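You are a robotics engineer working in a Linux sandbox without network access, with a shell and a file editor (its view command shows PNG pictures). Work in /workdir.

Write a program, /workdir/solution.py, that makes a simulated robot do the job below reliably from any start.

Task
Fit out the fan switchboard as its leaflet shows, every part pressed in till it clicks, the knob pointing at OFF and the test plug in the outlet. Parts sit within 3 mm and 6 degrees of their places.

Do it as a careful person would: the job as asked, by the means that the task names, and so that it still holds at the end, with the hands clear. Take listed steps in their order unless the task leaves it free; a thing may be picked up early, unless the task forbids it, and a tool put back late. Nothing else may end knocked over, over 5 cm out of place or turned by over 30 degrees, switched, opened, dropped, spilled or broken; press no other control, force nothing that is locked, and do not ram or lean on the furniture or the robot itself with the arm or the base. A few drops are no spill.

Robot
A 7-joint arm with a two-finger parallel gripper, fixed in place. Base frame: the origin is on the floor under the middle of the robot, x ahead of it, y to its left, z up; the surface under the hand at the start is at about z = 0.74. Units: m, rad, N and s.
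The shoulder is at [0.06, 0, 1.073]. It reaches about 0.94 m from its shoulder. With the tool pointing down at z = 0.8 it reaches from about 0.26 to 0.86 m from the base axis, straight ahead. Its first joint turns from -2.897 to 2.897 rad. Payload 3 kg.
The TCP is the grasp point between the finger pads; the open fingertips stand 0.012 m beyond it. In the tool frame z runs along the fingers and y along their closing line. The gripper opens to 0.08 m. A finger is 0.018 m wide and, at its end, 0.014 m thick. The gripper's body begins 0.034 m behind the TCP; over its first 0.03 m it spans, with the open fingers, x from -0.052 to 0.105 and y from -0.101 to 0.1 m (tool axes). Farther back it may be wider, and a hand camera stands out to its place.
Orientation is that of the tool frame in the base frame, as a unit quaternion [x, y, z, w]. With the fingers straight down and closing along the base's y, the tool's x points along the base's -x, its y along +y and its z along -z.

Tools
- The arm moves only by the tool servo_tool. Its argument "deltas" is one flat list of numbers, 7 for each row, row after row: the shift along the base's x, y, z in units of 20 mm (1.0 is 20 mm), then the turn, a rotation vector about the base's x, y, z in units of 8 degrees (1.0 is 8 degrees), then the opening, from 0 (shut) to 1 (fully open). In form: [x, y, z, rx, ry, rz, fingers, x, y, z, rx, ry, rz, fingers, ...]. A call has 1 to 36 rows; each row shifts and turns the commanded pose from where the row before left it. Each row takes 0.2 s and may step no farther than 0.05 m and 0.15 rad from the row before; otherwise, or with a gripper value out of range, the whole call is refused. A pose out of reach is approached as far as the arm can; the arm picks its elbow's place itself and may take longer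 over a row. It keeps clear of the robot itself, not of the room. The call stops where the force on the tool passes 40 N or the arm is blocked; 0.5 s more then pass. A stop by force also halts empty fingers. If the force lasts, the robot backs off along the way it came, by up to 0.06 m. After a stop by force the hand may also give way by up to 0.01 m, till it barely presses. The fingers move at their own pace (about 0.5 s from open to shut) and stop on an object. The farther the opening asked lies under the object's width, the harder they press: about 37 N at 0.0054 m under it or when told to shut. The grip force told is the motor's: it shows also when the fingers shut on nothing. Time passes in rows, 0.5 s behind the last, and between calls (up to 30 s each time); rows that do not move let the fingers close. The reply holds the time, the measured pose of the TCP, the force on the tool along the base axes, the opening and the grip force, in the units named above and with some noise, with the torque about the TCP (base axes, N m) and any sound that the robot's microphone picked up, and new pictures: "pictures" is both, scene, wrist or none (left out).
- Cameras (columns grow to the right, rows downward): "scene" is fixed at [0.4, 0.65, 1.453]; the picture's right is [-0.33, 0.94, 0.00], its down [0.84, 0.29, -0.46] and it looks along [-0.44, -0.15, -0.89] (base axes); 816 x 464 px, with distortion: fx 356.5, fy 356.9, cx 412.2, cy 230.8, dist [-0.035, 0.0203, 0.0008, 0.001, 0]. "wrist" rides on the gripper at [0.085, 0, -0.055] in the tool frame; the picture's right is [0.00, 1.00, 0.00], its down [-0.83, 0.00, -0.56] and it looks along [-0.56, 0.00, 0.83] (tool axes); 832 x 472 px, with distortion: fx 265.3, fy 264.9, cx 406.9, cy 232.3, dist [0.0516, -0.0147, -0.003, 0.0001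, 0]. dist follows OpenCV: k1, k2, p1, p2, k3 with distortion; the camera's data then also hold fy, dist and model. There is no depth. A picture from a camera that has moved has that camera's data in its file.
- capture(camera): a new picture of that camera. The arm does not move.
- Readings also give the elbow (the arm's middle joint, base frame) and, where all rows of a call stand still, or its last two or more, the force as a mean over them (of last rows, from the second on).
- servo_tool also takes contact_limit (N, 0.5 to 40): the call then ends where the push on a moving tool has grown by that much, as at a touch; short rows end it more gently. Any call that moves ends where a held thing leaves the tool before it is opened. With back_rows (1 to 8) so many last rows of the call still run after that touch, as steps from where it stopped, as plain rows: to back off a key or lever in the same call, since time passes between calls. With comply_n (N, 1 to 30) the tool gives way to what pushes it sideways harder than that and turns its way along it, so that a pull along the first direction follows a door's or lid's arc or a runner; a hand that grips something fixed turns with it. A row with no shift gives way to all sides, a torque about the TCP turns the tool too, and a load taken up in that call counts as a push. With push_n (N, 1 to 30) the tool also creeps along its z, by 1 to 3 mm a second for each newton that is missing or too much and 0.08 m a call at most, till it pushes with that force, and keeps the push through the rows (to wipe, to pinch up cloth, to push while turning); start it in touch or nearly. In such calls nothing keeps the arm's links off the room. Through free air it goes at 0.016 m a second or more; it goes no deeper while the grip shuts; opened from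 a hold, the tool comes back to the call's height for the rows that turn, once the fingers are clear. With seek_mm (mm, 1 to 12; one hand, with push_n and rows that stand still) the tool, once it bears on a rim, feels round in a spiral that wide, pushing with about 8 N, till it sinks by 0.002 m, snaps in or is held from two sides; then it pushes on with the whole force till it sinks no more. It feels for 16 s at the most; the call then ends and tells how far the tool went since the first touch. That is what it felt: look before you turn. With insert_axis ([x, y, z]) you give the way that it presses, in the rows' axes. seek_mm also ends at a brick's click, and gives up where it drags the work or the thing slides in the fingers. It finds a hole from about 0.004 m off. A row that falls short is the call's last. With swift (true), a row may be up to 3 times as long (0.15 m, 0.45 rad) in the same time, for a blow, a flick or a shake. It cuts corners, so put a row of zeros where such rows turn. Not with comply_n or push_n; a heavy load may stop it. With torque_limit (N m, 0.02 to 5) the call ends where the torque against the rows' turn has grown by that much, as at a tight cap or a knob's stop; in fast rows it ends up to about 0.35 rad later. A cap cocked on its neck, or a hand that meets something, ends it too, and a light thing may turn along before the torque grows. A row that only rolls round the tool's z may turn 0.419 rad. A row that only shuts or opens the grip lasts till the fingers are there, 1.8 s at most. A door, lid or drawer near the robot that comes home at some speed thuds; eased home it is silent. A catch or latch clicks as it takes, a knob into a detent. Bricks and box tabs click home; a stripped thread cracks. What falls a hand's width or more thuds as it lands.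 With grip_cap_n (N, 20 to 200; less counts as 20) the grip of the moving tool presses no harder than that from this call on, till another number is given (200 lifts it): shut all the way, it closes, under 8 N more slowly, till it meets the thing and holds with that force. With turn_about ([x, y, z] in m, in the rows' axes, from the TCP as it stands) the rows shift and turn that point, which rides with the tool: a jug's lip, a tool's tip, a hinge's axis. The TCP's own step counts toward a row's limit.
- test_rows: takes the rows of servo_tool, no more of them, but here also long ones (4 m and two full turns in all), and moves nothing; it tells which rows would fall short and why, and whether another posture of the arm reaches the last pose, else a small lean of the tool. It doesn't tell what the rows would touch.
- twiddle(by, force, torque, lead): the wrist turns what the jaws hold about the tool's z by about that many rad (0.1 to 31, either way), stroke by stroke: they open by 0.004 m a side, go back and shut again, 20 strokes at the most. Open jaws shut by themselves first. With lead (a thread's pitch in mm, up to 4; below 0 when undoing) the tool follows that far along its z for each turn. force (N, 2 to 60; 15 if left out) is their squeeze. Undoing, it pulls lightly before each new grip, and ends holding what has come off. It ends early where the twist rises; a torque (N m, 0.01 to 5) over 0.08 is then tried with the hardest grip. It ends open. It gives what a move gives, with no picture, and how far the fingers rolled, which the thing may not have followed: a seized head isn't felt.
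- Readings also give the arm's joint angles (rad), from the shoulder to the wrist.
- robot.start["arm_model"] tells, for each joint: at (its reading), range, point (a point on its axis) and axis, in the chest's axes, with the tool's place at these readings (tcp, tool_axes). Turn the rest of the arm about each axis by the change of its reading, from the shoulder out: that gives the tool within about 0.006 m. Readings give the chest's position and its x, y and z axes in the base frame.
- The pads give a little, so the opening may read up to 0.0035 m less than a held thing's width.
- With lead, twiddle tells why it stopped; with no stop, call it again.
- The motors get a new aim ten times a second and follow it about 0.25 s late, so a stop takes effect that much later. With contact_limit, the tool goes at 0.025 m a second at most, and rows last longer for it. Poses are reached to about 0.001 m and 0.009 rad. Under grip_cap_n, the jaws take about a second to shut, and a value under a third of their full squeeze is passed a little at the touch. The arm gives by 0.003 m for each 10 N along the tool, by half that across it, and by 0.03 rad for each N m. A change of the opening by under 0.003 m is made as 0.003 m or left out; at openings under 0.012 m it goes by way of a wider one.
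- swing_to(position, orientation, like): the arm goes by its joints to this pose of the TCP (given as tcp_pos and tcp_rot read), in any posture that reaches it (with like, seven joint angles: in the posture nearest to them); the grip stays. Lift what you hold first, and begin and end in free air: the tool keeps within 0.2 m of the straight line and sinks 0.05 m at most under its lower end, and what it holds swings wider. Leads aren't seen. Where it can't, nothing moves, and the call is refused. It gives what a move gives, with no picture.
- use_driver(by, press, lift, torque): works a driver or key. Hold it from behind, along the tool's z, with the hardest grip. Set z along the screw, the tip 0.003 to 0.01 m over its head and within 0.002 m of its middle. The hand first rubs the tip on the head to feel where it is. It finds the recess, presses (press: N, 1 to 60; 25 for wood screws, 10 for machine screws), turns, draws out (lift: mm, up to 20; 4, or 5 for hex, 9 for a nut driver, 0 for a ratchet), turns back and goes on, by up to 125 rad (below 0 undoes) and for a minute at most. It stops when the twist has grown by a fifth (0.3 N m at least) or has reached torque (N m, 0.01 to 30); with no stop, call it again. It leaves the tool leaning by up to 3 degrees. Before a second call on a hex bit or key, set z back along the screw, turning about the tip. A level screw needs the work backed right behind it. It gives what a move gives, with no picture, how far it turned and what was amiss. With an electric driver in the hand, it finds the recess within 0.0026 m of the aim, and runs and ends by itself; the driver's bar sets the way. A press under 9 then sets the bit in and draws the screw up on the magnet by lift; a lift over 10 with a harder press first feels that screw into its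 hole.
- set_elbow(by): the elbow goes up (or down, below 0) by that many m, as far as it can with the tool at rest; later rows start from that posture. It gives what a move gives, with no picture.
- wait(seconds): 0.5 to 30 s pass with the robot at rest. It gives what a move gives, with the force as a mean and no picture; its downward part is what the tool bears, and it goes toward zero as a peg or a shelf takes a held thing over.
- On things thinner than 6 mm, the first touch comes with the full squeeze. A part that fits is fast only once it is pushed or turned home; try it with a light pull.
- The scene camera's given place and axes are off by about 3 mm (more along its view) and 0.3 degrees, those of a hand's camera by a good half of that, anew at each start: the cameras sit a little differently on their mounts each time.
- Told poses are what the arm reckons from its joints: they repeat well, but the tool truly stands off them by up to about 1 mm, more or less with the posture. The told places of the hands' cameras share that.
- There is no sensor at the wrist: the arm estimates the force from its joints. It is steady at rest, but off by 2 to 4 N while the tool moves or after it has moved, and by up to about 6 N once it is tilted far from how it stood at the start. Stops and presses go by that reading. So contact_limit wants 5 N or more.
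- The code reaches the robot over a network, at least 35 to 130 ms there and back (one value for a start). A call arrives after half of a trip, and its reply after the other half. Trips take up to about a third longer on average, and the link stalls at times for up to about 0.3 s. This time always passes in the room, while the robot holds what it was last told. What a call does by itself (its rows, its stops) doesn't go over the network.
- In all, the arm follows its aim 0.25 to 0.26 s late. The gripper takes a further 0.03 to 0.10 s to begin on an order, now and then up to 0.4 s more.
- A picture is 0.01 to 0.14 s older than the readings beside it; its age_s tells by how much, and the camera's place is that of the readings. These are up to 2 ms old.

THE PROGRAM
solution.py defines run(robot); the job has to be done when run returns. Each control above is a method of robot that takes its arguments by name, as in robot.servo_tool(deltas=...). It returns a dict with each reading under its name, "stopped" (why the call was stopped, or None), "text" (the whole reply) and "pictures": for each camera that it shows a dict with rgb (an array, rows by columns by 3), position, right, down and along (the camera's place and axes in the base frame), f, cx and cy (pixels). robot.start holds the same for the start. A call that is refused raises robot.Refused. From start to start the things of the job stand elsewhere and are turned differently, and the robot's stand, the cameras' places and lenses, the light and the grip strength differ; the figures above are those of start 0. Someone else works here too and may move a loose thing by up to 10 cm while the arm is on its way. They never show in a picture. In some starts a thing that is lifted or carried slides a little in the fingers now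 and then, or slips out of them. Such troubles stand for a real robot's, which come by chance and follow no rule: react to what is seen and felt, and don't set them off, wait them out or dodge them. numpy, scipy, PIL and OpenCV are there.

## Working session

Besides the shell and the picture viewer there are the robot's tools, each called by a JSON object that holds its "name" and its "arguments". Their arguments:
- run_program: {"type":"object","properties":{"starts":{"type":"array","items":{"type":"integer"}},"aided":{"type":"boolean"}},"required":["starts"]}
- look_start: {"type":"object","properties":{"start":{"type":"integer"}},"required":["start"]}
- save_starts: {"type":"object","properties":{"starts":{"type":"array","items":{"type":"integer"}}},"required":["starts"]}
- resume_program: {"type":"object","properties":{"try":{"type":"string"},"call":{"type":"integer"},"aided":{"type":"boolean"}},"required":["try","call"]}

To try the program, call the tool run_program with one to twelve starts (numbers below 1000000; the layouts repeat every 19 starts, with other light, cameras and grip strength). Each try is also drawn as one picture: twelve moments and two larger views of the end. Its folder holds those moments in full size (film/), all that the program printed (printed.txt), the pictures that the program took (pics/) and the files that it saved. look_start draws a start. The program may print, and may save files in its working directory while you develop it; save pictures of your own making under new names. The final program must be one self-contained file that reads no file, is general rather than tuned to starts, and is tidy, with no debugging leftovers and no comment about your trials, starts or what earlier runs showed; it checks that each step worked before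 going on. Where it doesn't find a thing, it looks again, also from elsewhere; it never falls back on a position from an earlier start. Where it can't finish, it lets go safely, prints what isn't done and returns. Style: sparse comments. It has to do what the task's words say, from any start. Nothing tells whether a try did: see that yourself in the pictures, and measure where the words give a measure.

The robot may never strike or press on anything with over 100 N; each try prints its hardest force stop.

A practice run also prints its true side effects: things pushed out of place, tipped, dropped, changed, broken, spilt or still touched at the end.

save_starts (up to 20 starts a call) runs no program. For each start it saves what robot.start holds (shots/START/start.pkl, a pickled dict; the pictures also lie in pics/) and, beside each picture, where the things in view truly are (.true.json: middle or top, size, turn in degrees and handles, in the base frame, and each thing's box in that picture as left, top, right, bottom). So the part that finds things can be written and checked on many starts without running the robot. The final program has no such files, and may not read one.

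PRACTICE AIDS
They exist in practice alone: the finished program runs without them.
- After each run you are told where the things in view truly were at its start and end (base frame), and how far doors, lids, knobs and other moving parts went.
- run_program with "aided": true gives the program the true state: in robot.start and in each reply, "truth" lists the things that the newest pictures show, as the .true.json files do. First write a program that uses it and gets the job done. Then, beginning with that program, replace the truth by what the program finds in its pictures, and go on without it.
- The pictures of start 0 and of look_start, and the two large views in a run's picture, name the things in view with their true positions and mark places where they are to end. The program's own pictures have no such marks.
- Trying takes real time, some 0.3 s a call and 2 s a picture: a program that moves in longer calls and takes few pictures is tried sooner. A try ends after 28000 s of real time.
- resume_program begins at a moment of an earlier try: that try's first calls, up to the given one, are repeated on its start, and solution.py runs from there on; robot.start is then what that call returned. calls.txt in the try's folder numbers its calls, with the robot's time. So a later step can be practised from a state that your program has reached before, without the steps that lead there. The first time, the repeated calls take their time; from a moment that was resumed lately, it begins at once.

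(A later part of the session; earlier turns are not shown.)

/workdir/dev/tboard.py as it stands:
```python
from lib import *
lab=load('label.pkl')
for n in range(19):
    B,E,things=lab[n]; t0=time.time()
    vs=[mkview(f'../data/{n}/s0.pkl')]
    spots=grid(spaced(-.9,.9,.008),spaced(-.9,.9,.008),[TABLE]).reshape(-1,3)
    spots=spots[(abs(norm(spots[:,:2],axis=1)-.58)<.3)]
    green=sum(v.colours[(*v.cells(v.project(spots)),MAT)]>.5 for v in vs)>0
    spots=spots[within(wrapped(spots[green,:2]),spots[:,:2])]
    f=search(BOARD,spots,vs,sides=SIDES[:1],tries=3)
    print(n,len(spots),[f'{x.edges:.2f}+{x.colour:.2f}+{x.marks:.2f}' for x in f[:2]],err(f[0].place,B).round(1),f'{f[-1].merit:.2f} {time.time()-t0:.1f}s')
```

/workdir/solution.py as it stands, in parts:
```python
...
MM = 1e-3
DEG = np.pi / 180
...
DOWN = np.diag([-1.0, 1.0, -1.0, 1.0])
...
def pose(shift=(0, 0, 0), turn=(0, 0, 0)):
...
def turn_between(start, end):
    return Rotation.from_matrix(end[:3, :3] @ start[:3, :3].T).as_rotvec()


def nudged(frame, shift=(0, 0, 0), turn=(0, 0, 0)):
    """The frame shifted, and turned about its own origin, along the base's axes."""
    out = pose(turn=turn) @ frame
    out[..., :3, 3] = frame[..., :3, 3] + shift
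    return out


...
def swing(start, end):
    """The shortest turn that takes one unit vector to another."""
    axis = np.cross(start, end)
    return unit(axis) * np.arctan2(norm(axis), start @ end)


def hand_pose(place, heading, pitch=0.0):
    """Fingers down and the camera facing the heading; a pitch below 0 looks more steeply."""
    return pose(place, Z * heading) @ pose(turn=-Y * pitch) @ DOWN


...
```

View /workdir/v/a.png

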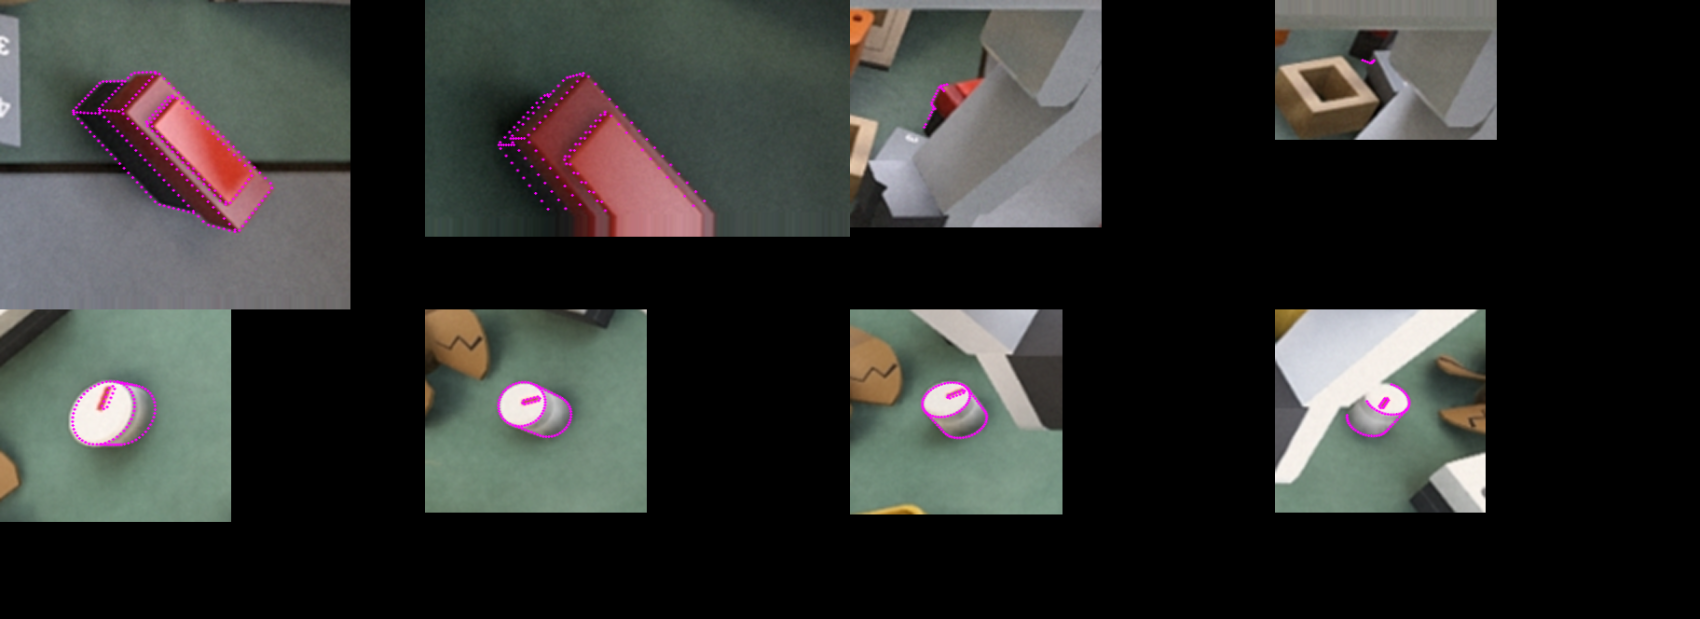

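```bash
cd /workdir
cat > src/d_arm.py <<'E'


# ---------------------------------------------------------------- arm

def heading_and_lean(tool):
    """The heading is unwound so that turning between two of them stays in the wrist's range."""
    lean = swing(-Z, tool[:3, 2])
    ahead = pose(turn=-lean)[:3, :3] @ -tool[:3, 0]
    middle = np.arctan2(tool[1, 3], tool[0, 3]) + 45 * DEG
    heading = middle + (np.arctan2(ahead[1], ahead[0]) - middle + np.pi) % (2 * np.pi) - np.pi
    return heading, pose(turn=-Z * heading)[:3, :3] @ lean


def wrist_turn(tool):
    """How far the wrist is turned from the middle of its range."""
    return abs(heading_and_lean(tool)[0] - np.arctan2(tool[1, 3], tool[0, 3]) - 45 * DEG)


def way_between(start, end, step=0.035, twist=0.14):
    (h0, l0), (h1, l1) = heading_and_lean(start), heading_and_lean(end)
    turn = turn_between(start, end)
    shift = end[:3, 3] - start[:3, 3]
    direct = norm(turn) < 0.1
    angle = norm(turn) if direct else abs(h1 - h0) + norm(l1 - l0)
    count = int(max(1, np.ceil(norm(shift) / step), np.ceil(angle / twist)))
    shares = np.arange(1, count + 1) / count
    if direct:
        return [nudged(start, shift * s, turn * s) for s in shares]
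    return [pose(start[:3, 3] + shift * s, Z * (h0 + (h1 - h0) * s))
            @ pose(turn=l0 + (l1 - l0) * s) @ DOWN for s in shares]


def way_through(stops, **steps):
    return [frame for start, end in zip(stops, stops[1:]) if not np.allclose(start, end, atol=1e-5)
            for frame in way_between(start, end, **steps)]


class Arm:
    def __init__(self, robot):
        self.robot = robot
        self.state = robot.start
        self.aim = self.tool
        self.gap = self.opening
        self.clicks = 0

    @property
    def tool(self):
        return pose(self.state["tcp_pos"], Rotation.from_quat(self.state["tcp_rot"]).as_rotvec())

    @property
    def opening(self):
        return self.state["opening"]

    @property
    def force(self):
        return np.array(self.state["ft_force"])

    def rows(self, way):
        return [float(value) for start, end in zip([self.aim, *way], way) for value in (
            *(end[:3, 3] - start[:3, 3]) / 0.02, *turn_between(start, end) / (8 * DEG),
            min(self.gap / 0.08, 1))]

    def follow(self, way, **options):
        """Runs through the poses and tells whether it got to the last."""
        for first in range(0, len(way), 36):
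            piece = way[first:first + 36]
            self.state = self.robot.servo_tool(deltas=self.rows(piece), **options)
            self.aim = piece[-1]
            self.clicks += any(line.startswith("heard") and ("snap" in line or "click" in line)
                               for line in self.state["text"].splitlines())
            if self.state["stopped"] or "push_n" in options:
                self.aim = self.tool
            if self.state["stopped"]:
                return False
        return True

    def move(self, goal, step=0.035, **options):
        return self.follow(way_between(self.aim, goal, step), **options)

    def shift(self, by, **options):
        return self.move(nudged(self.aim, by), **options)

    def steer(self, goal, tries=4):
        """Works off what the joints' friction leaves of the way to the goal."""
        for _ in range(tries):
            shift, turn = goal[:3, 3] - self.tool[:3, 3], turn_between(self.tool, goal)
            if norm(shift) < 0.25 * MM and norm(turn) < 0.15 * DEG:
                break
            if not self.move(nudged(self.aim, shift, turn)):
                return False
        return True

    def set_gap(self, gap):
        self.gap = gap
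        self.follow([self.aim])

    def reaches(self, stops):
        reply = self.robot.test_rows(deltas=self.rows(way_through([self.aim, *stops], step=0.5,
                                                                  twist=0.8)))
        return reply
E
cat > dev/build.py <<'E'
import glob,sys
s=''.join(open(f).read() for f in sorted(glob.glob('/workdir/src/[a-z]_*.py')))
mode=sys.argv[1] if len(sys.argv)>1 else 'hooks'
if mode!='final':
    s+='\n\nOPT=dict('+','.join(sys.argv[2:])+')\n'+open(f'/workdir/dev/{mode}.py').read()
open('/workdir/solution.py','w').write(s)
E
cat > dev/x_rows.py <<'E'
def run(robot):
    a=Arm(robot)
    for stops in ([hand_pose([.3,.4,.85],1)],[hand_pose([.3,.4,.85],1),hand_pose([.6,.7,.8],1),hand_pose([.3,.4,.85],1)],[hand_pose([.3,.4,.85],-1.3)],[hand_pose([.3,.4,.85],-1.05)],[hand_pose([.3,.4,.85],4.7)],[hand_pose([.3,.4,.78],1,-1.05)],[hand_pose([.2,.25,.78],4,-1.05)]):
        r=a.reaches(stops); print(r)
E
python3 dev/build.py x_rows
```

```text
(no output)
```

{"name": "run_program", "arguments": {"starts": [0], "aided": true}}

```text
start 0: the program ran to its end; ended at 1 s after 7 calls; force stops 0; side effects: none; picture: runs/012_start0/film.png
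truly, at the start (base frame, m): black fuse module middle [0.301, 0.614, 0.758], turned 48.0 degrees; red lamp module middle [0.411, 0.535, 0.755], turned 127.0 degrees; white switch module middle [0.177, 0.364, 0.756], turned -118.0 degrees; grey regulator module middle [0.351, 0.345, 0.759], turned -158.0 degrees; white switch module middle [0.35, 0.273, 0.756], turned 125.0 degrees; white outlet module middle [0.273, 0.346, 0.754], turned -86.0 degrees; cover frame middle [0.101, 0.578, 0.745], turned 18.0 degrees; speed knob middle [0.061, 0.318, 0.749], turned 138.0 degrees; orange test plug middle [0.413, 0.664, 0.756], turned 14.0 degrees; cracked impeller middle [-0.093, 0.57, 0.756], turned 0.0 degrees; yellow scrap tray middle [-0.085, 0.395, 0.752], turned 0.0 degrees; white grille middle [-0.26, 0.385, 0.822], turned 0.0 degrees; exhaust fan leaflet middle [-0.26, 0.769, 0.873], turned 0.0 degrees; switchboard leaflet middle [0.207, 0.783, 0.873], turned 0.0 degrees
truly, at the end (base frame, m): black fuse module middle [0.301, 0.614, 0.758], turned 48.0 degrees; red lamp module middle [0.411, 0.535, 0.755], turned 127.0 degrees; white switch module middle [0.177, 0.364, 0.756], turned -118.0 degrees; grey regulator module middle [0.351, 0.345, 0.759], turned -158.0 degrees; white switch module middle [0.35, 0.273, 0.756], turned 125.0 degrees; white outlet module middle [0.273, 0.346, 0.754], turned -86.0 degrees; cover frame middle [0.101, 0.578, 0.745], turned 18.0 degrees; speed knob middle [0.061, 0.318, 0.749], turned 138.0 degrees; orange test plug middle [0.413, 0.664, 0.756], turned 14.0 degrees; cracked impeller middle [-0.093, 0.57, 0.756], turned 0.0 degrees; yellow scrap tray middle [-0.085, 0.395, 0.752], turned 0.0 degrees; white grille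 middle [-0.26, 0.385, 0.822], turned 0.0 degrees; exhaust fan leaflet middle [-0.26, 0.769, 0.873], turned 0.0 degrees; switchboard leaflet middle [0.207, 0.783, 0.873], turned 0.0 degrees
t's body; short by 0.023 m and 0.209 rad; no clear posture reaches the last pose from here; it does with the tool turned by [-0.087, -0.105, -0.227] rad about the base axes)", 'would fall short': "row 7 (row 7: the arm would meet the robot's body; short by 0.023 m and 0.209 rad; no clear posture reaches the last pose from here; it does with the tool turned by [-0.087, -0.105, -0.227] rad about the base axes)", 'truth': [{'name': 'black fuse module', 'centre': [0.301, 0.614, 0.758], 'size': [0.022, 0.045, 0.036], 'yaw': 48.0, 'tilt': 0, 'foot_top_z': [0.74, 0.776]}, {'name': 'red lamp module', 'centre': [0.411, 0.535, 0.755], 'size': [0.022, 0.045, 0.031], 'yaw': 127.0, 'tilt': 0, 'foot_top_z': [0.74, 0.771]}, {'name': 'white switch module', 'centre': [0.177, 0.364, 0.756], 'size': [0.022, 0.045, 0.032], 'yaw': -118.0, 'tilt': 0, 'foot_top_z': [0.74, 0.772]}, {'name': 'grey regulator module', 'centre': [0.351, 0.345, 0.759], 'size': [0.044, 0.045, 0.039], 'yaw': -158.0, 'tilt': 0, 'foot_top_z': [0.74, 0.779]}, {'name': 'white switch module', 'centre': [0.35, 0.273, 0.756], 'size': [0.022, 0.045, 0.032], 'yaw': 125.0, 'tilt': 0, 'foot_top_z': [0.74, 0.772]}, {'name': 'white outlet module', 'centre': [0.273, 0.346, 0.754], 'size': [0.044, 0.045, 0.029], 'yaw': -86.0, 'tilt': 0, 'foot_top_z': [0.74, 0.769]}, {'name': 'cover frame', 'centre': [0.101, 0.578, 0.745], 'size': [0.235, 0.095, 0.01], 'yaw': 18.0, 'tilt': 0, 'foot_top_z': [0.74, 0.75]}, {'name': 'speed knob', 'centre': [0.061, 0.318, 0.749], 'size': [0.024, 0.024, 0.018], 'yaw': 138.0, 'tilt': 0, 'foot_top_z': [0.74, 0.757]}, {'name':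 'orange test plug', 'centre': [0.413, 0.664, 0.756], 'size': [0.038, 0.04, 0.043], 'yaw': 14.0, 'tilt': 90, 'foot_top_z': [0.733, 0.779]}, {'name': 'cracked impeller', 'centre': [-0.093, 0.57, 0.756], 'size': [0.089, 0.093, 0.032], 'yaw': 0.0, 'tilt': 0, 'foot_top_z': [0.74, 0.772]}, {'name': 'yellow scrap tray', 'centre': [-0.085, 0.395, 0.752], 'size': [0.13, 0.13, 0.025], 'yaw': 0.0, 'tilt': 0, 'foot_top_z': [0.74, 0.765]}, {'name': 'white grille', 'centre': [-0.26, 0.385, 0.822], 'size': [0.15, 0.15, 0.044], 'yaw': 0.0, 'tilt': 0, 'foot_top_z': [0.8, 0.844]}, {'name': 'exhaust fan leaflet', 'centre': [-0.26, 0.769, 0.873], 'size': [0.42, 0.193, 0.265], 'yaw': 0.0, 'tilt': 0, 'foot_top_z': [0.74, 1.005]}, {'name': 'switchboard leaflet', 'centre': [0.207, 0.783, 0.873], 'size': [0.42, 0.193, 0.265], 'yaw': 0.0, 'tilt': 0, 'foot_top_z': [0.74, 1.005]}], 'pictures': {}}
```

```bash
cd /workdir; cat $(ls -d runs/* | tail -1)/printed.txt | cut -c1-900
```

```text
{'stopped': None, 'text': 'every row is in reach', 'every row is in reach': '', 'truth': [{'name': 'black fuse module', 'centre': [0.301, 0.614, 0.758], 'size': [0.022, 0.045, 0.036], 'yaw': 48.0, 'tilt': 0, 'foot_top_z': [0.74, 0.776]}, {'name': 'red lamp module', 'centre': [0.411, 0.535, 0.755], 'size': [0.022, 0.045, 0.031], 'yaw': 127.0, 'tilt': 0, 'foot_top_z': [0.74, 0.771]}, {'name': 'white switch module', 'centre': [0.177, 0.364, 0.756], 'size': [0.022, 0.045, 0.032], 'yaw': -118.0, 'tilt': 0, 'foot_top_z': [0.74, 0.772]}, {'name': 'grey regulator module', 'centre': [0.351, 0.345, 0.759], 'size': [0.044, 0.045, 0.039], 'yaw': -158.0, 'tilt': 0, 'foot_top_z': [0.74, 0.779]}, {'name': 'white switch module', 'centre': [0.35, 0.273, 0.756], 'size': [0.022, 0.045, 0.032], 'yaw': 125.0, 'tilt': 0, 'foot_top_z':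 [0.74, 0.772]}, {'name': 'white outlet module', 'centre': [0.273, 0.346, 0.
{'stopped': None, 'text': 'would fall short: row 3, 4 (row 3: the arm is stretched; short by 0.081 m and 0.0 rad; another posture of the arm reaches the last pose)', 'would fall short': 'row 3, 4 (row 3: the arm is stretched; short by 0.081 m and 0.0 rad; another posture of the arm reaches the last pose)', 'truth': [{'name': 'black fuse module', 'centre': [0.301, 0.614, 0.758], 'size': [0.022, 0.045, 0.036], 'yaw': 48.0, 'tilt': 0, 'foot_top_z': [0.74, 0.776]}, {'name': 'red lamp module', 'centre': [0.411, 0.535, 0.755], 'size': [0.022, 0.045, 0.031], 'yaw': 127.0, 'tilt': 0, 'foot_top_z': [0.74, 0.771]}, {'name': 'white switch module', 'centre': [0.177, 0.364, 0.756], 'size': [0.022, 0.045, 0.032], 'yaw': -118.0, 'tilt': 0, 'foot_top_z': [0.74, 0.772]}, {'name': 'grey regulator module', 'centre': [0.351, 0.345, 0.759], 'size': [0.044, 0.045, 0.039], 'yaw': -158.0, 'tilt': 0, 'foot_top_z
{'stopped': None, 'text': 'every row is in reach', 'every row is in reach': '', 'truth': [{'name': 'black fuse module', 'centre': [0.301, 0.614, 0.758], 'size': [0.022, 0.045, 0.036], 'yaw': 48.0, 'tilt': 0, 'foot_top_z': [0.74, 0.776]}, {'name': 'red lamp module', 'centre': [0.411, 0.535, 0.755], 'size': [0.022, 0.045, 0.031], 'yaw': 127.0, 'tilt': 0, 'foot_top_z': [0.74, 0.771]}, {'name': 'white switch module', 'centre': [0.177, 0.364, 0.756], 'size': [0.022, 0.045, 0.032], 'yaw': -118.0, 'tilt': 0, 'foot_top_z': [0.74, 0.772]}, {'name': 'grey regulator module', 'centre': [0.351, 0.345, 0.759], 'size': [0.044, 0.045, 0.039], 'yaw': -158.0, 'tilt': 0, 'foot_top_z': [0.74, 0.779]}, {'name': 'white switch module', 'centre': [0.35, 0.273, 0.756], 'size': [0.022, 0.045, 0.032], 'yaw': 125.0, 'tilt': 0, 'foot_top_z':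 [0.74, 0.772]}, {'name': 'white outlet module', 'centre': [0.273, 0.346, 0.
{'stopped': None, 'text': 'every row is in reach', 'every row is in reach': '', 'truth': [{'name': 'black fuse module', 'centre': [0.301, 0.614, 0.758], 'size': [0.022, 0.045, 0.036], 'yaw': 48.0, 'tilt': 0, 'foot_top_z': [0.74, 0.776]}, {'name': 'red lamp module', 'centre': [0.411, 0.535, 0.755], 'size': [0.022, 0.045, 0.031], 'yaw': 127.0, 'tilt': 0, 'foot_top_z': [0.74, 0.771]}, {'name': 'white switch module', 'centre': [0.177, 0.364, 0.756], 'size': [0.022, 0.045, 0.032], 'yaw': -118.0, 'tilt': 0, 'foot_top_z': [0.74, 0.772]}, {'name': 'grey regulator module', 'centre': [0.351, 0.345, 0.759], 'size': [0.044, 0.045, 0.039], 'yaw': -158.0, 'tilt': 0, 'foot_top_z': [0.74, 0.779]}, {'name': 'white switch module', 'centre': [0.35, 0.273, 0.756], 'size': [0.022, 0.045, 0.032], 'yaw': 125.0, 'tilt': 0, 'foot_top_z': [0.74, 0.772]}, {'name': 'white outlet module', 'centre': [0.273, 0.346, 0.
{'stopped': None, 'text': 'every row is in reach', 'every row is in reach': '', 'truth': [{'name': 'black fuse module', 'centre': [0.301, 0.614, 0.758], 'size': [0.022, 0.045, 0.036], 'yaw': 48.0, 'tilt': 0, 'foot_top_z': [0.74, 0.776]}, {'name': 'red lamp module', 'centre': [0.411, 0.535, 0.755], 'size': [0.022, 0.045, 0.031], 'yaw': 127.0, 'tilt': 0, 'foot_top_z': [0.74, 0.771]}, {'name': 'white switch module', 'centre': [0.177, 0.364, 0.756], 'size': [0.022, 0.045, 0.032], 'yaw': -118.0, 'tilt': 0, 'foot_top_z': [0.74, 0.772]}, {'name': 'grey regulator module', 'centre': [0.351, 0.345, 0.759], 'size': [0.044, 0.045, 0.039], 'yaw': -158.0, 'tilt': 0, 'foot_top_z': [0.74, 0.779]}, {'name': 'white switch module', 'centre': [0.35, 0.273, 0.756], 'size': [0.022, 0.045, 0.032], 'yaw': 125.0, 'tilt': 0, 'foot_top_z':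 [0.74, 0.772]}, {'name': 'white outlet module', 'centre': [0.273, 0.346, 0.
{'stopped': None, 'text': 'every row is in reach', 'every row is in reach': '', 'truth': [{'name': 'black fuse module', 'centre': [0.301, 0.614, 0.758], 'size': [0.022, 0.045, 0.036], 'yaw': 48.0, 'tilt': 0, 'foot_top_z': [0.74, 0.776]}, {'name': 'red lamp module', 'centre': [0.411, 0.535, 0.755], 'size': [0.022, 0.045, 0.031], 'yaw': 127.0, 'tilt': 0, 'foot_top_z': [0.74, 0.771]}, {'name': 'white switch module', 'centre': [0.177, 0.364, 0.756], 'size': [0.022, 0.045, 0.032], 'yaw': -118.0, 'tilt': 0, 'foot_top_z': [0.74, 0.772]}, {'name': 'grey regulator module', 'centre': [0.351, 0.345, 0.759], 'size': [0.044, 0.045, 0.039], 'yaw': -158.0, 'tilt': 0, 'foot_top_z': [0.74, 0.779]}, {'name': 'white switch module', 'centre': [0.35, 0.273, 0.756], 'size': [0.022, 0.045, 0.032], 'yaw': 125.0, 'tilt': 0, 'foot_top_z': [0.74, 0.772]}, {'name': 'white outlet module', 'centre': [0.273, 0.346, 0.
{'stopped': None, 'text': "would fall short: row 7 (row 7: the arm would meet the robot's body; short by 0.023 m and 0.209 rad; no clear posture reaches the last pose from here; it does with the tool turned by [-0.087, -0.105, -0.227] rad about the base axes)", 'would fall short': "row 7 (row 7: the arm would meet the robot's body; short by 0.023 m and 0.209 rad; no clear posture reaches the last pose from here; it does with the tool turned by [-0.087, -0.105, -0.227] rad about the base axes)", 'truth': [{'name': 'black fuse module', 'centre': [0.301, 0.614, 0.758], 'size': [0.022, 0.045, 0.036], 'yaw': 48.0, 'tilt': 0, 'foot_top_z': [0.74, 0.776]}, {'name': 'red lamp module', 'centre': [0.411, 0.535, 0.755], 'size': [0.022, 0.045, 0.031], 'yaw': 127.0, 'tilt': 0, 'foot_top_z': [0.74, 0.771]}, {'name': 'white switch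 module', 'centre': [0.177, 0.364, 0.756], 'size': [0.022, 0.045, 0.032],
```

```bash
cd /workdir && ls -la . src dev && cat src/a_base.py && cat src/b_shapes.py
```

```text
.:
total 76
drwxr-xr-x 10 agent agent  4096 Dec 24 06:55 .
drwxr-xr-x 22 root  root   4096 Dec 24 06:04 ..
drwxr-xr-x  2 agent agent  4096 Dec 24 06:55 data
drwxr-xr-x  2 agent agent  4096 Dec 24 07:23 dev
drwxr-xr-x  2 agent agent  4096 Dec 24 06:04 pics
drwxr-xr-x 30 agent agent  4096 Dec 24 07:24 runs
drwxr-xr-x 21 agent agent  4096 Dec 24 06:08 shots
-rw-r--r--  1 agent agent 29285 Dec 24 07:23 solution.py
drwxr-xr-x  2 agent agent  4096 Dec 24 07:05 src
drwxr-xr-x  3 agent agent  4096 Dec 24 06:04 start0
drwxr-xr-x  2 agent agent  4096 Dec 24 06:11 v

dev:
total 7052
drwxr-xr-x  2 agent agent    4096 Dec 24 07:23 .
drwxr-xr-x 10 agent agent    4096 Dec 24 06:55 ..
-rw-r--r--  1 agent agent     176 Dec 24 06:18 E0.npy
-rw-r--r--  1 agent agent    1636 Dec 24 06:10 base.py
-rw-r--r--  1 agent agent    2226 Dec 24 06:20 base2.py
-rw-r--r--  1 agent agent     296 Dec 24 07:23 build.py
-rw-r--r--  1 agent agent    6278 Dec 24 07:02 calib.pkl
-rw-r--r--  1 agent agent    1609 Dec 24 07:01 calib.py
-rw-r--r--  1 agent agent 7059920 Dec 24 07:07 colours.npy
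-rw-r--r--  1 agent agent    1902 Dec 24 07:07 colours.py
-rw-r--r--  1 agent agent    5330 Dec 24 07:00 core0.py
-rw-r--r--  1 agent agent    1067 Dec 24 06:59 finger.py
-rw-r--r--  1 agent agent     985 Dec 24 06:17 fitboard.py
-rw-r--r--  1 agent agent    1635 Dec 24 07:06 fitdims.py
-rw-r--r--  1 agent agent    1300 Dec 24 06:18 fitparts.py
-rw-r--r--  1 agent agent    1781 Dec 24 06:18 fitparts2.py
-rw-r--r--  1 agent agent    1418 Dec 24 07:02 fitplug.py
-rw-r--r--  1 agent agent   34318 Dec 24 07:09 label.pkl
-rw-r--r--  1 agent agent    1296 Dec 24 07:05 label.py
-rw-r--r--  1 agent agent     786 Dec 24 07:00 layers.py
-rw-r--r--  1 agent agent    1945 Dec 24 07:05 lib.py
-rw-r--r--  1 agent agent     862 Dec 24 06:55 plugsheet.py
-rw-r--r--  1 agent agent     708 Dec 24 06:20 show.py
-rw-r--r--  1 agent agent     471 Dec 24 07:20 t1.py
-rw-r--r--  1 agent agent     619 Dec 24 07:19 tboard.py
-rw-r--r--  1 agent agent     936 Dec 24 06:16 tools.py
-rw-r--r--  1 agent agent    1351 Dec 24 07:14 tprom.py
-rw-r--r--  1 agent agent    1610 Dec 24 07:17 tsearch.py
-rw-r--r--  1 agent agent     463 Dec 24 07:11 vcol.py
-rw-r--r--  1 agent agent     350 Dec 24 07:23 x_rows.py

src:
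total 40
drwxr-xr-x  2 agent agent  4096 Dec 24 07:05 .
drwxr-xr-x 10 agent agent  4096 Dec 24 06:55 ..
-rw-r--r--  1 agent agent  1962 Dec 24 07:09 a_base.py
-rw-r--r--  1 agent agent  8022 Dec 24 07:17 b_shapes.py
-rw-r--r--  1 agent agent 15062 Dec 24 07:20 c_vision.py
-rw-r--r--  1 agent agent  3876 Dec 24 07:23 d_arm.py
"""Fits out the fan switchboard: modules, cover frame, speed knob and test plug."""
from dataclasses import dataclass, field
from functools import cached_property
from itertools import product, repeat

import cv2
import numpy as np
from numpy.linalg import inv, norm
from scipy.spatial import ConvexHull
from scipy.spatial.transform import Rotation

MM = 1e-3
DEG = np.pi / 180
X, Y, Z = np.eye(3)
TABLE = 0.74
DOWN = np.diag([-1.0, 1.0, -1.0, 1.0])


class Trouble(Exception):
    """A step that cannot be finished."""


# ---------------------------------------------------------------- poses

def pose(shift=(0, 0, 0), turn=(0, 0, 0)):
    shift, turn = np.broadcast_arrays(np.asarray(shift, float), np.asarray(turn, float))
    out = np.zeros(shift.shape[:-1] + (4, 4))
    out[..., :3, :3] = Rotation.from_rotvec(turn.reshape(-1, 3).copy()).as_matrix().reshape(
        out[..., :3, :3].shape)
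    out[..., :3, 3] = shift
    out[..., 3, 3] = 1
    return out


def apply(frame, points):
    return points @ frame[:3, :3].T + frame[:3, 3]


def unit(vectors):
    return vectors / np.maximum(norm(vectors, axis=-1, keepdims=True), 1e-12)


def turn_between(start, end):
    return Rotation.from_matrix(end[:3, :3] @ start[:3, :3].T).as_rotvec()


def nudged(frame, shift=(0, 0, 0), turn=(0, 0, 0)):
    """The frame shifted, and turned about its own origin, along the base's axes."""
    out = pose(turn=turn) @ frame
    out[..., :3, 3] = frame[..., :3, 3] + shift
    return out


def at_height(frame, height):
    return nudged(frame, Z * (height - frame[2, 3]))


def swing(start, end):
    """The shortest turn that takes one unit vector to another."""
    axis = np.cross(start, end)
    return unit(axis) * np.arctan2(norm(axis), start @ end)


def hand_pose(place, heading, pitch=0.0):
    """Fingers down and the camera facing the heading; a pitch below 0 looks more steeply."""
    return pose(place, Z * heading) @ pose(turn=-Y * pitch) @ DOWN




# ---------------------------------------------------------------- shapes (sizes in mm)

MAT, BLACK, GREY, WHITE, RED, ORANGE, YELLOW = range(7)


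def box(width, depth, x=0, y=0):
    return np.array([[1, 1], [-1, 1], [-1, -1], [1, -1]]) * [width / 2, depth / 2] + [x, y]


def disc(size, x=0, y=0):
    angles = np.linspace(0, 2 * np.pi, 12 if size < 10 else 24, endpoint=False)
    return np.c_[np.cos(angles), np.sin(angles)] * size / 2 + [x, y]


def wrapped(*outlines):
    points = np.vstack(outlines)
    return points[ConvexHull(points).vertices]


def raised(points, height):
    return np.c_[points, np.full(len(points), height)] * MM


def side_normals(outline):
    along = unit(np.roll(outline, -1, 0) - outline)
    return np.c_[along[:, 1], -along[:, 0], np.zeros(len(outline))]


def within(outline, points):
    normals = side_normals(outline)[:, :2]
    return (points @ normals.T < (normals * outline).sum(1)).all(1)


def spaced(low, high, step):
    count = max(1, round((high - low) / step))
    return low + (high - low) * (np.arange(count) + 0.5) / count


def grid(*axes):
    return np.stack(np.meshgrid(*axes, indexing="ij"), -1)


def filling(outline, step):
    low, high = outline.min(0), outline.max(0)
    points = grid(spaced(low[0], high[0], step), spaced(low[1], high[1], step)).reshape(-1, 2)
    return points[within(outline, points)]


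@dataclass
class Shape:
    """Upright prisms (outline, bottom, top, colour) with flat marks (outline, height, tone)."""
    solids: list
    marks: list = field(default_factory=list)
    face: tuple = None
    turns: int = 1

    def joined(self, other, shift):
        x, y, z = shift / MM
        return Shape(self.solids + [(o + [x, y], low + z, top + z, colour)
                                    for o, low, top, colour in other.solids],
                     self.marks + [(o + [x, y], at + z, tone) for o, at, tone in other.marks])

    @cached_property
    def blocks(self):
        return [np.vstack([raised(o, low), raised(o, top)]) for o, low, top, _ in self.solids]

    @cached_property
    def corners(self):
        return np.vstack(self.blocks)

    @cached_property
    def middle(self):
        return (self.corners.min(0) + self.corners.max(0)) / 2

    @cached_property
    def radius(self):
        return norm(self.corners - self.middle, axis=1).max()

    @cached_property
    def planes(self):
        normals, offsets = [], []
        for outline, low, top, _ in self.solids:
            sides = side_normals(outline)
            normals.append(np.vstack([sides, Z, -Z]))
            offsets.append(np.r_[(sides[:, :2] * outline).sum(1), top, -low] * MM)
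        firsts = np.cumsum([0] + [len(n) for n in normals[:-1]])
        return np.vstack(normals), np.concatenate(offsets), firsts

    def holds(self, points):
        normals, offsets, firsts = self.planes
        return (np.maximum.reduceat(points @ normals.T - offsets, firsts, 1) < 0).any(1)

    def hides(self, points, eye):
        normals, offsets, firsts = self.planes
        rate = (eye - points) @ normals.T
        reach = (offsets - 0.1 * MM - points @ normals.T) / np.where(rate == 0, 1e-12, rate)
        enter = np.maximum.reduceat(np.where(rate < 0, reach, 0), firsts, 1)
        leave = np.minimum.reduceat(np.where(rate >= 0, reach, 1), firsts, 1)
        return (np.maximum(enter, 0) < np.minimum(leave, 1)).any(1)

    @cached_property
    def edges(self):
        """Points on the edges, their directions and the normals of the two faces."""
        lines = []
        for outline, low, top, _ in self.solids:
            sides, under, over = side_normals(outline), raised(outline, low), raised(outline, top)
            lines += zip(over, np.roll(over, -1, 0), sides, repeat(Z))
            lines += zip(under, np.roll(under, -1, 0), sides, repeat(-Z))
            lines += zip(under, over, sides, np.roll(sides, 1, 0))
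        for outline, height, tone in self.marks:
            if tone < 0:
                ring = raised(outline, height)
                lines += zip(ring, np.roll(ring, -1, 0), repeat(Z), repeat(Z))
        step = 1.5 * MM + self.radius / 60
        rows = np.array([[a + unit(b - a) * at, unit(b - a), first, second]
                         for a, b, first, second in lines for at in spaced(0, norm(b - a), step)])
        beside = [self.holds(rows[:, 0] + (rows[:, i] - rows[:, 5 - i] / 2) * 0.2 * MM)
                  for i in (2, 3)]
        upright = rows[:, 1, 2] != 0
        return rows[~np.where(upright, beside[0] | beside[1], beside[0])].transpose(1, 0, 2)

    @cached_property
    def skin(self):
        """Points spread evenly over the faces, with their normals and colours."""
        rows = []
        step = 2.5 * MM + self.radius / 12
        for outline, low, top, colour in self.solids:
            for height, normal in ((top, Z), (low, -Z)):
                rows += [[*p, *normal, colour] for p in raised(filling(outline, step / MM), height)]
            along = np.roll(outline, -1, 0) - outline
            marks = np.r_[0, np.cumsum(norm(along, axis=1))]
            for at in spaced(0, marks[-1], step / MM):
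                i = np.searchsorted(marks, at) - 1
                x, y = (outline[i] + unit(along[i]) * (at - marks[i])) * MM
                rows += [[x, y, z, *side_normals(outline)[i], colour]
                         for z in spaced(low * MM, top * MM, step)]
        rows = np.array(rows)
        rows = rows[~self.holds(rows[:, :3] + rows[:, 3:6] * 0.3 * MM)]
        return rows[:, :3], rows[:, 3:6], rows[:, 6].astype(int)

    @cached_property
    def pattern(self):
        """Points on the marked face, and whether each is lighter or darker than the rest."""
        outline, height = self.face
        points = filling(outline, 0.8)
        tones = sum(tone * within(mark, points) for mark, _, tone in self.marks)
        return raised(points, height), tones


def module(width, colour, *extras, **details):
    return Shape([(box(width, 45), 18, 29, colour), (box(width - 2.5, 40), 0, 18, BLACK), *extras],
                 **details)


BAYS = ((-78.25, 19.5), (-56.25, 20), (-33.75, 20), (0, 42.5), (33.75, 20), (68.25, 41.5))
HOLES = ((7.5, 0, 13), (5.5, -9.5, -9), (5.5, 9.5, -9))
FIGURES = [box(13, 5, 0, 17.3)] + [box(4.5, 7, x, y) for x in (-15.8, 15.8) for y in (-11, 11)]

BOARD = Shape([(box(231, 91.5), -1, 0, GREY), (box(234.5, 94.5), -22, -1, WHITE),
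               (box(234.5, 94.5), -32, -22, BLACK), (box(270.5, 113), -39.5, -32, YELLOW)],
              [(box(width, 41, x), 0, -1) for x, width in BAYS], face=(box(170, 8), 0), turns=2)
FUSE = module(22, BLACK, (disc(14), 29, 36, BLACK))
LAMP = module(22, RED, (box(15, 30), 29, 31, RED))
SWITCH = module(22, WHITE, (box(18, 36), 29, 32.5, WHITE))
REGULATOR = module(44.5, GREY, (disc(6), 29, 39, GREY), face=(box(41, 41), 29), turns=4,
                   marks=[(outline, 29, 1) for outline in FIGURES])
OUTLET = module(44.5, WHITE, face=(box(38, 38), 29), turns=4,
                marks=[(disc(*hole), 29, -1) for hole in HOLES])
FRAME = Shape([(outline, 0, 9, YELLOW) for side in (-1, 1) for outline in
               (box(235, 24.15, 0, side * 35.425), box(26.75, 46.7, side * 104.125))])
KNOB = Shape([(disc(24.3), 0, 16.3, WHITE)], [(box(2.2, 9, 0, 5.7), 17.2, -1)],
             face=(disc(21), 17), turns=72)
PLUG = Shape([(wrapped(*(disc(16, *at) for at in ((11, -12), (-11, -12), (5, 12), (-5, 12)))),
               17, 43, ORANGE), *((disc(size - 1, x, y), 1, 17, YELLOW) for size, x, y in HOLES)],
             [(disc(6, x, -8), 43.5, -1) for x in (-9, 0, 9)], face=(disc(27), 43.5), turns=24)


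def finger_blocks(gap):
    """The corners of each finger's pad and link, in the tool's frame."""
    pad = [(y, z) for y in (0, 14) for z in (-6, 12)]
    link = [(8, -6), (14, -6), (13, -22), (27, -22), (13, -40), (27, -40)]
    return [np.array([(x, side * (y + gap / 2 / MM), z) for y, z in profile for x in (-9.5, 9.5)])
            * MM for profile in (pad, link) for side in (-1, 1)]
```

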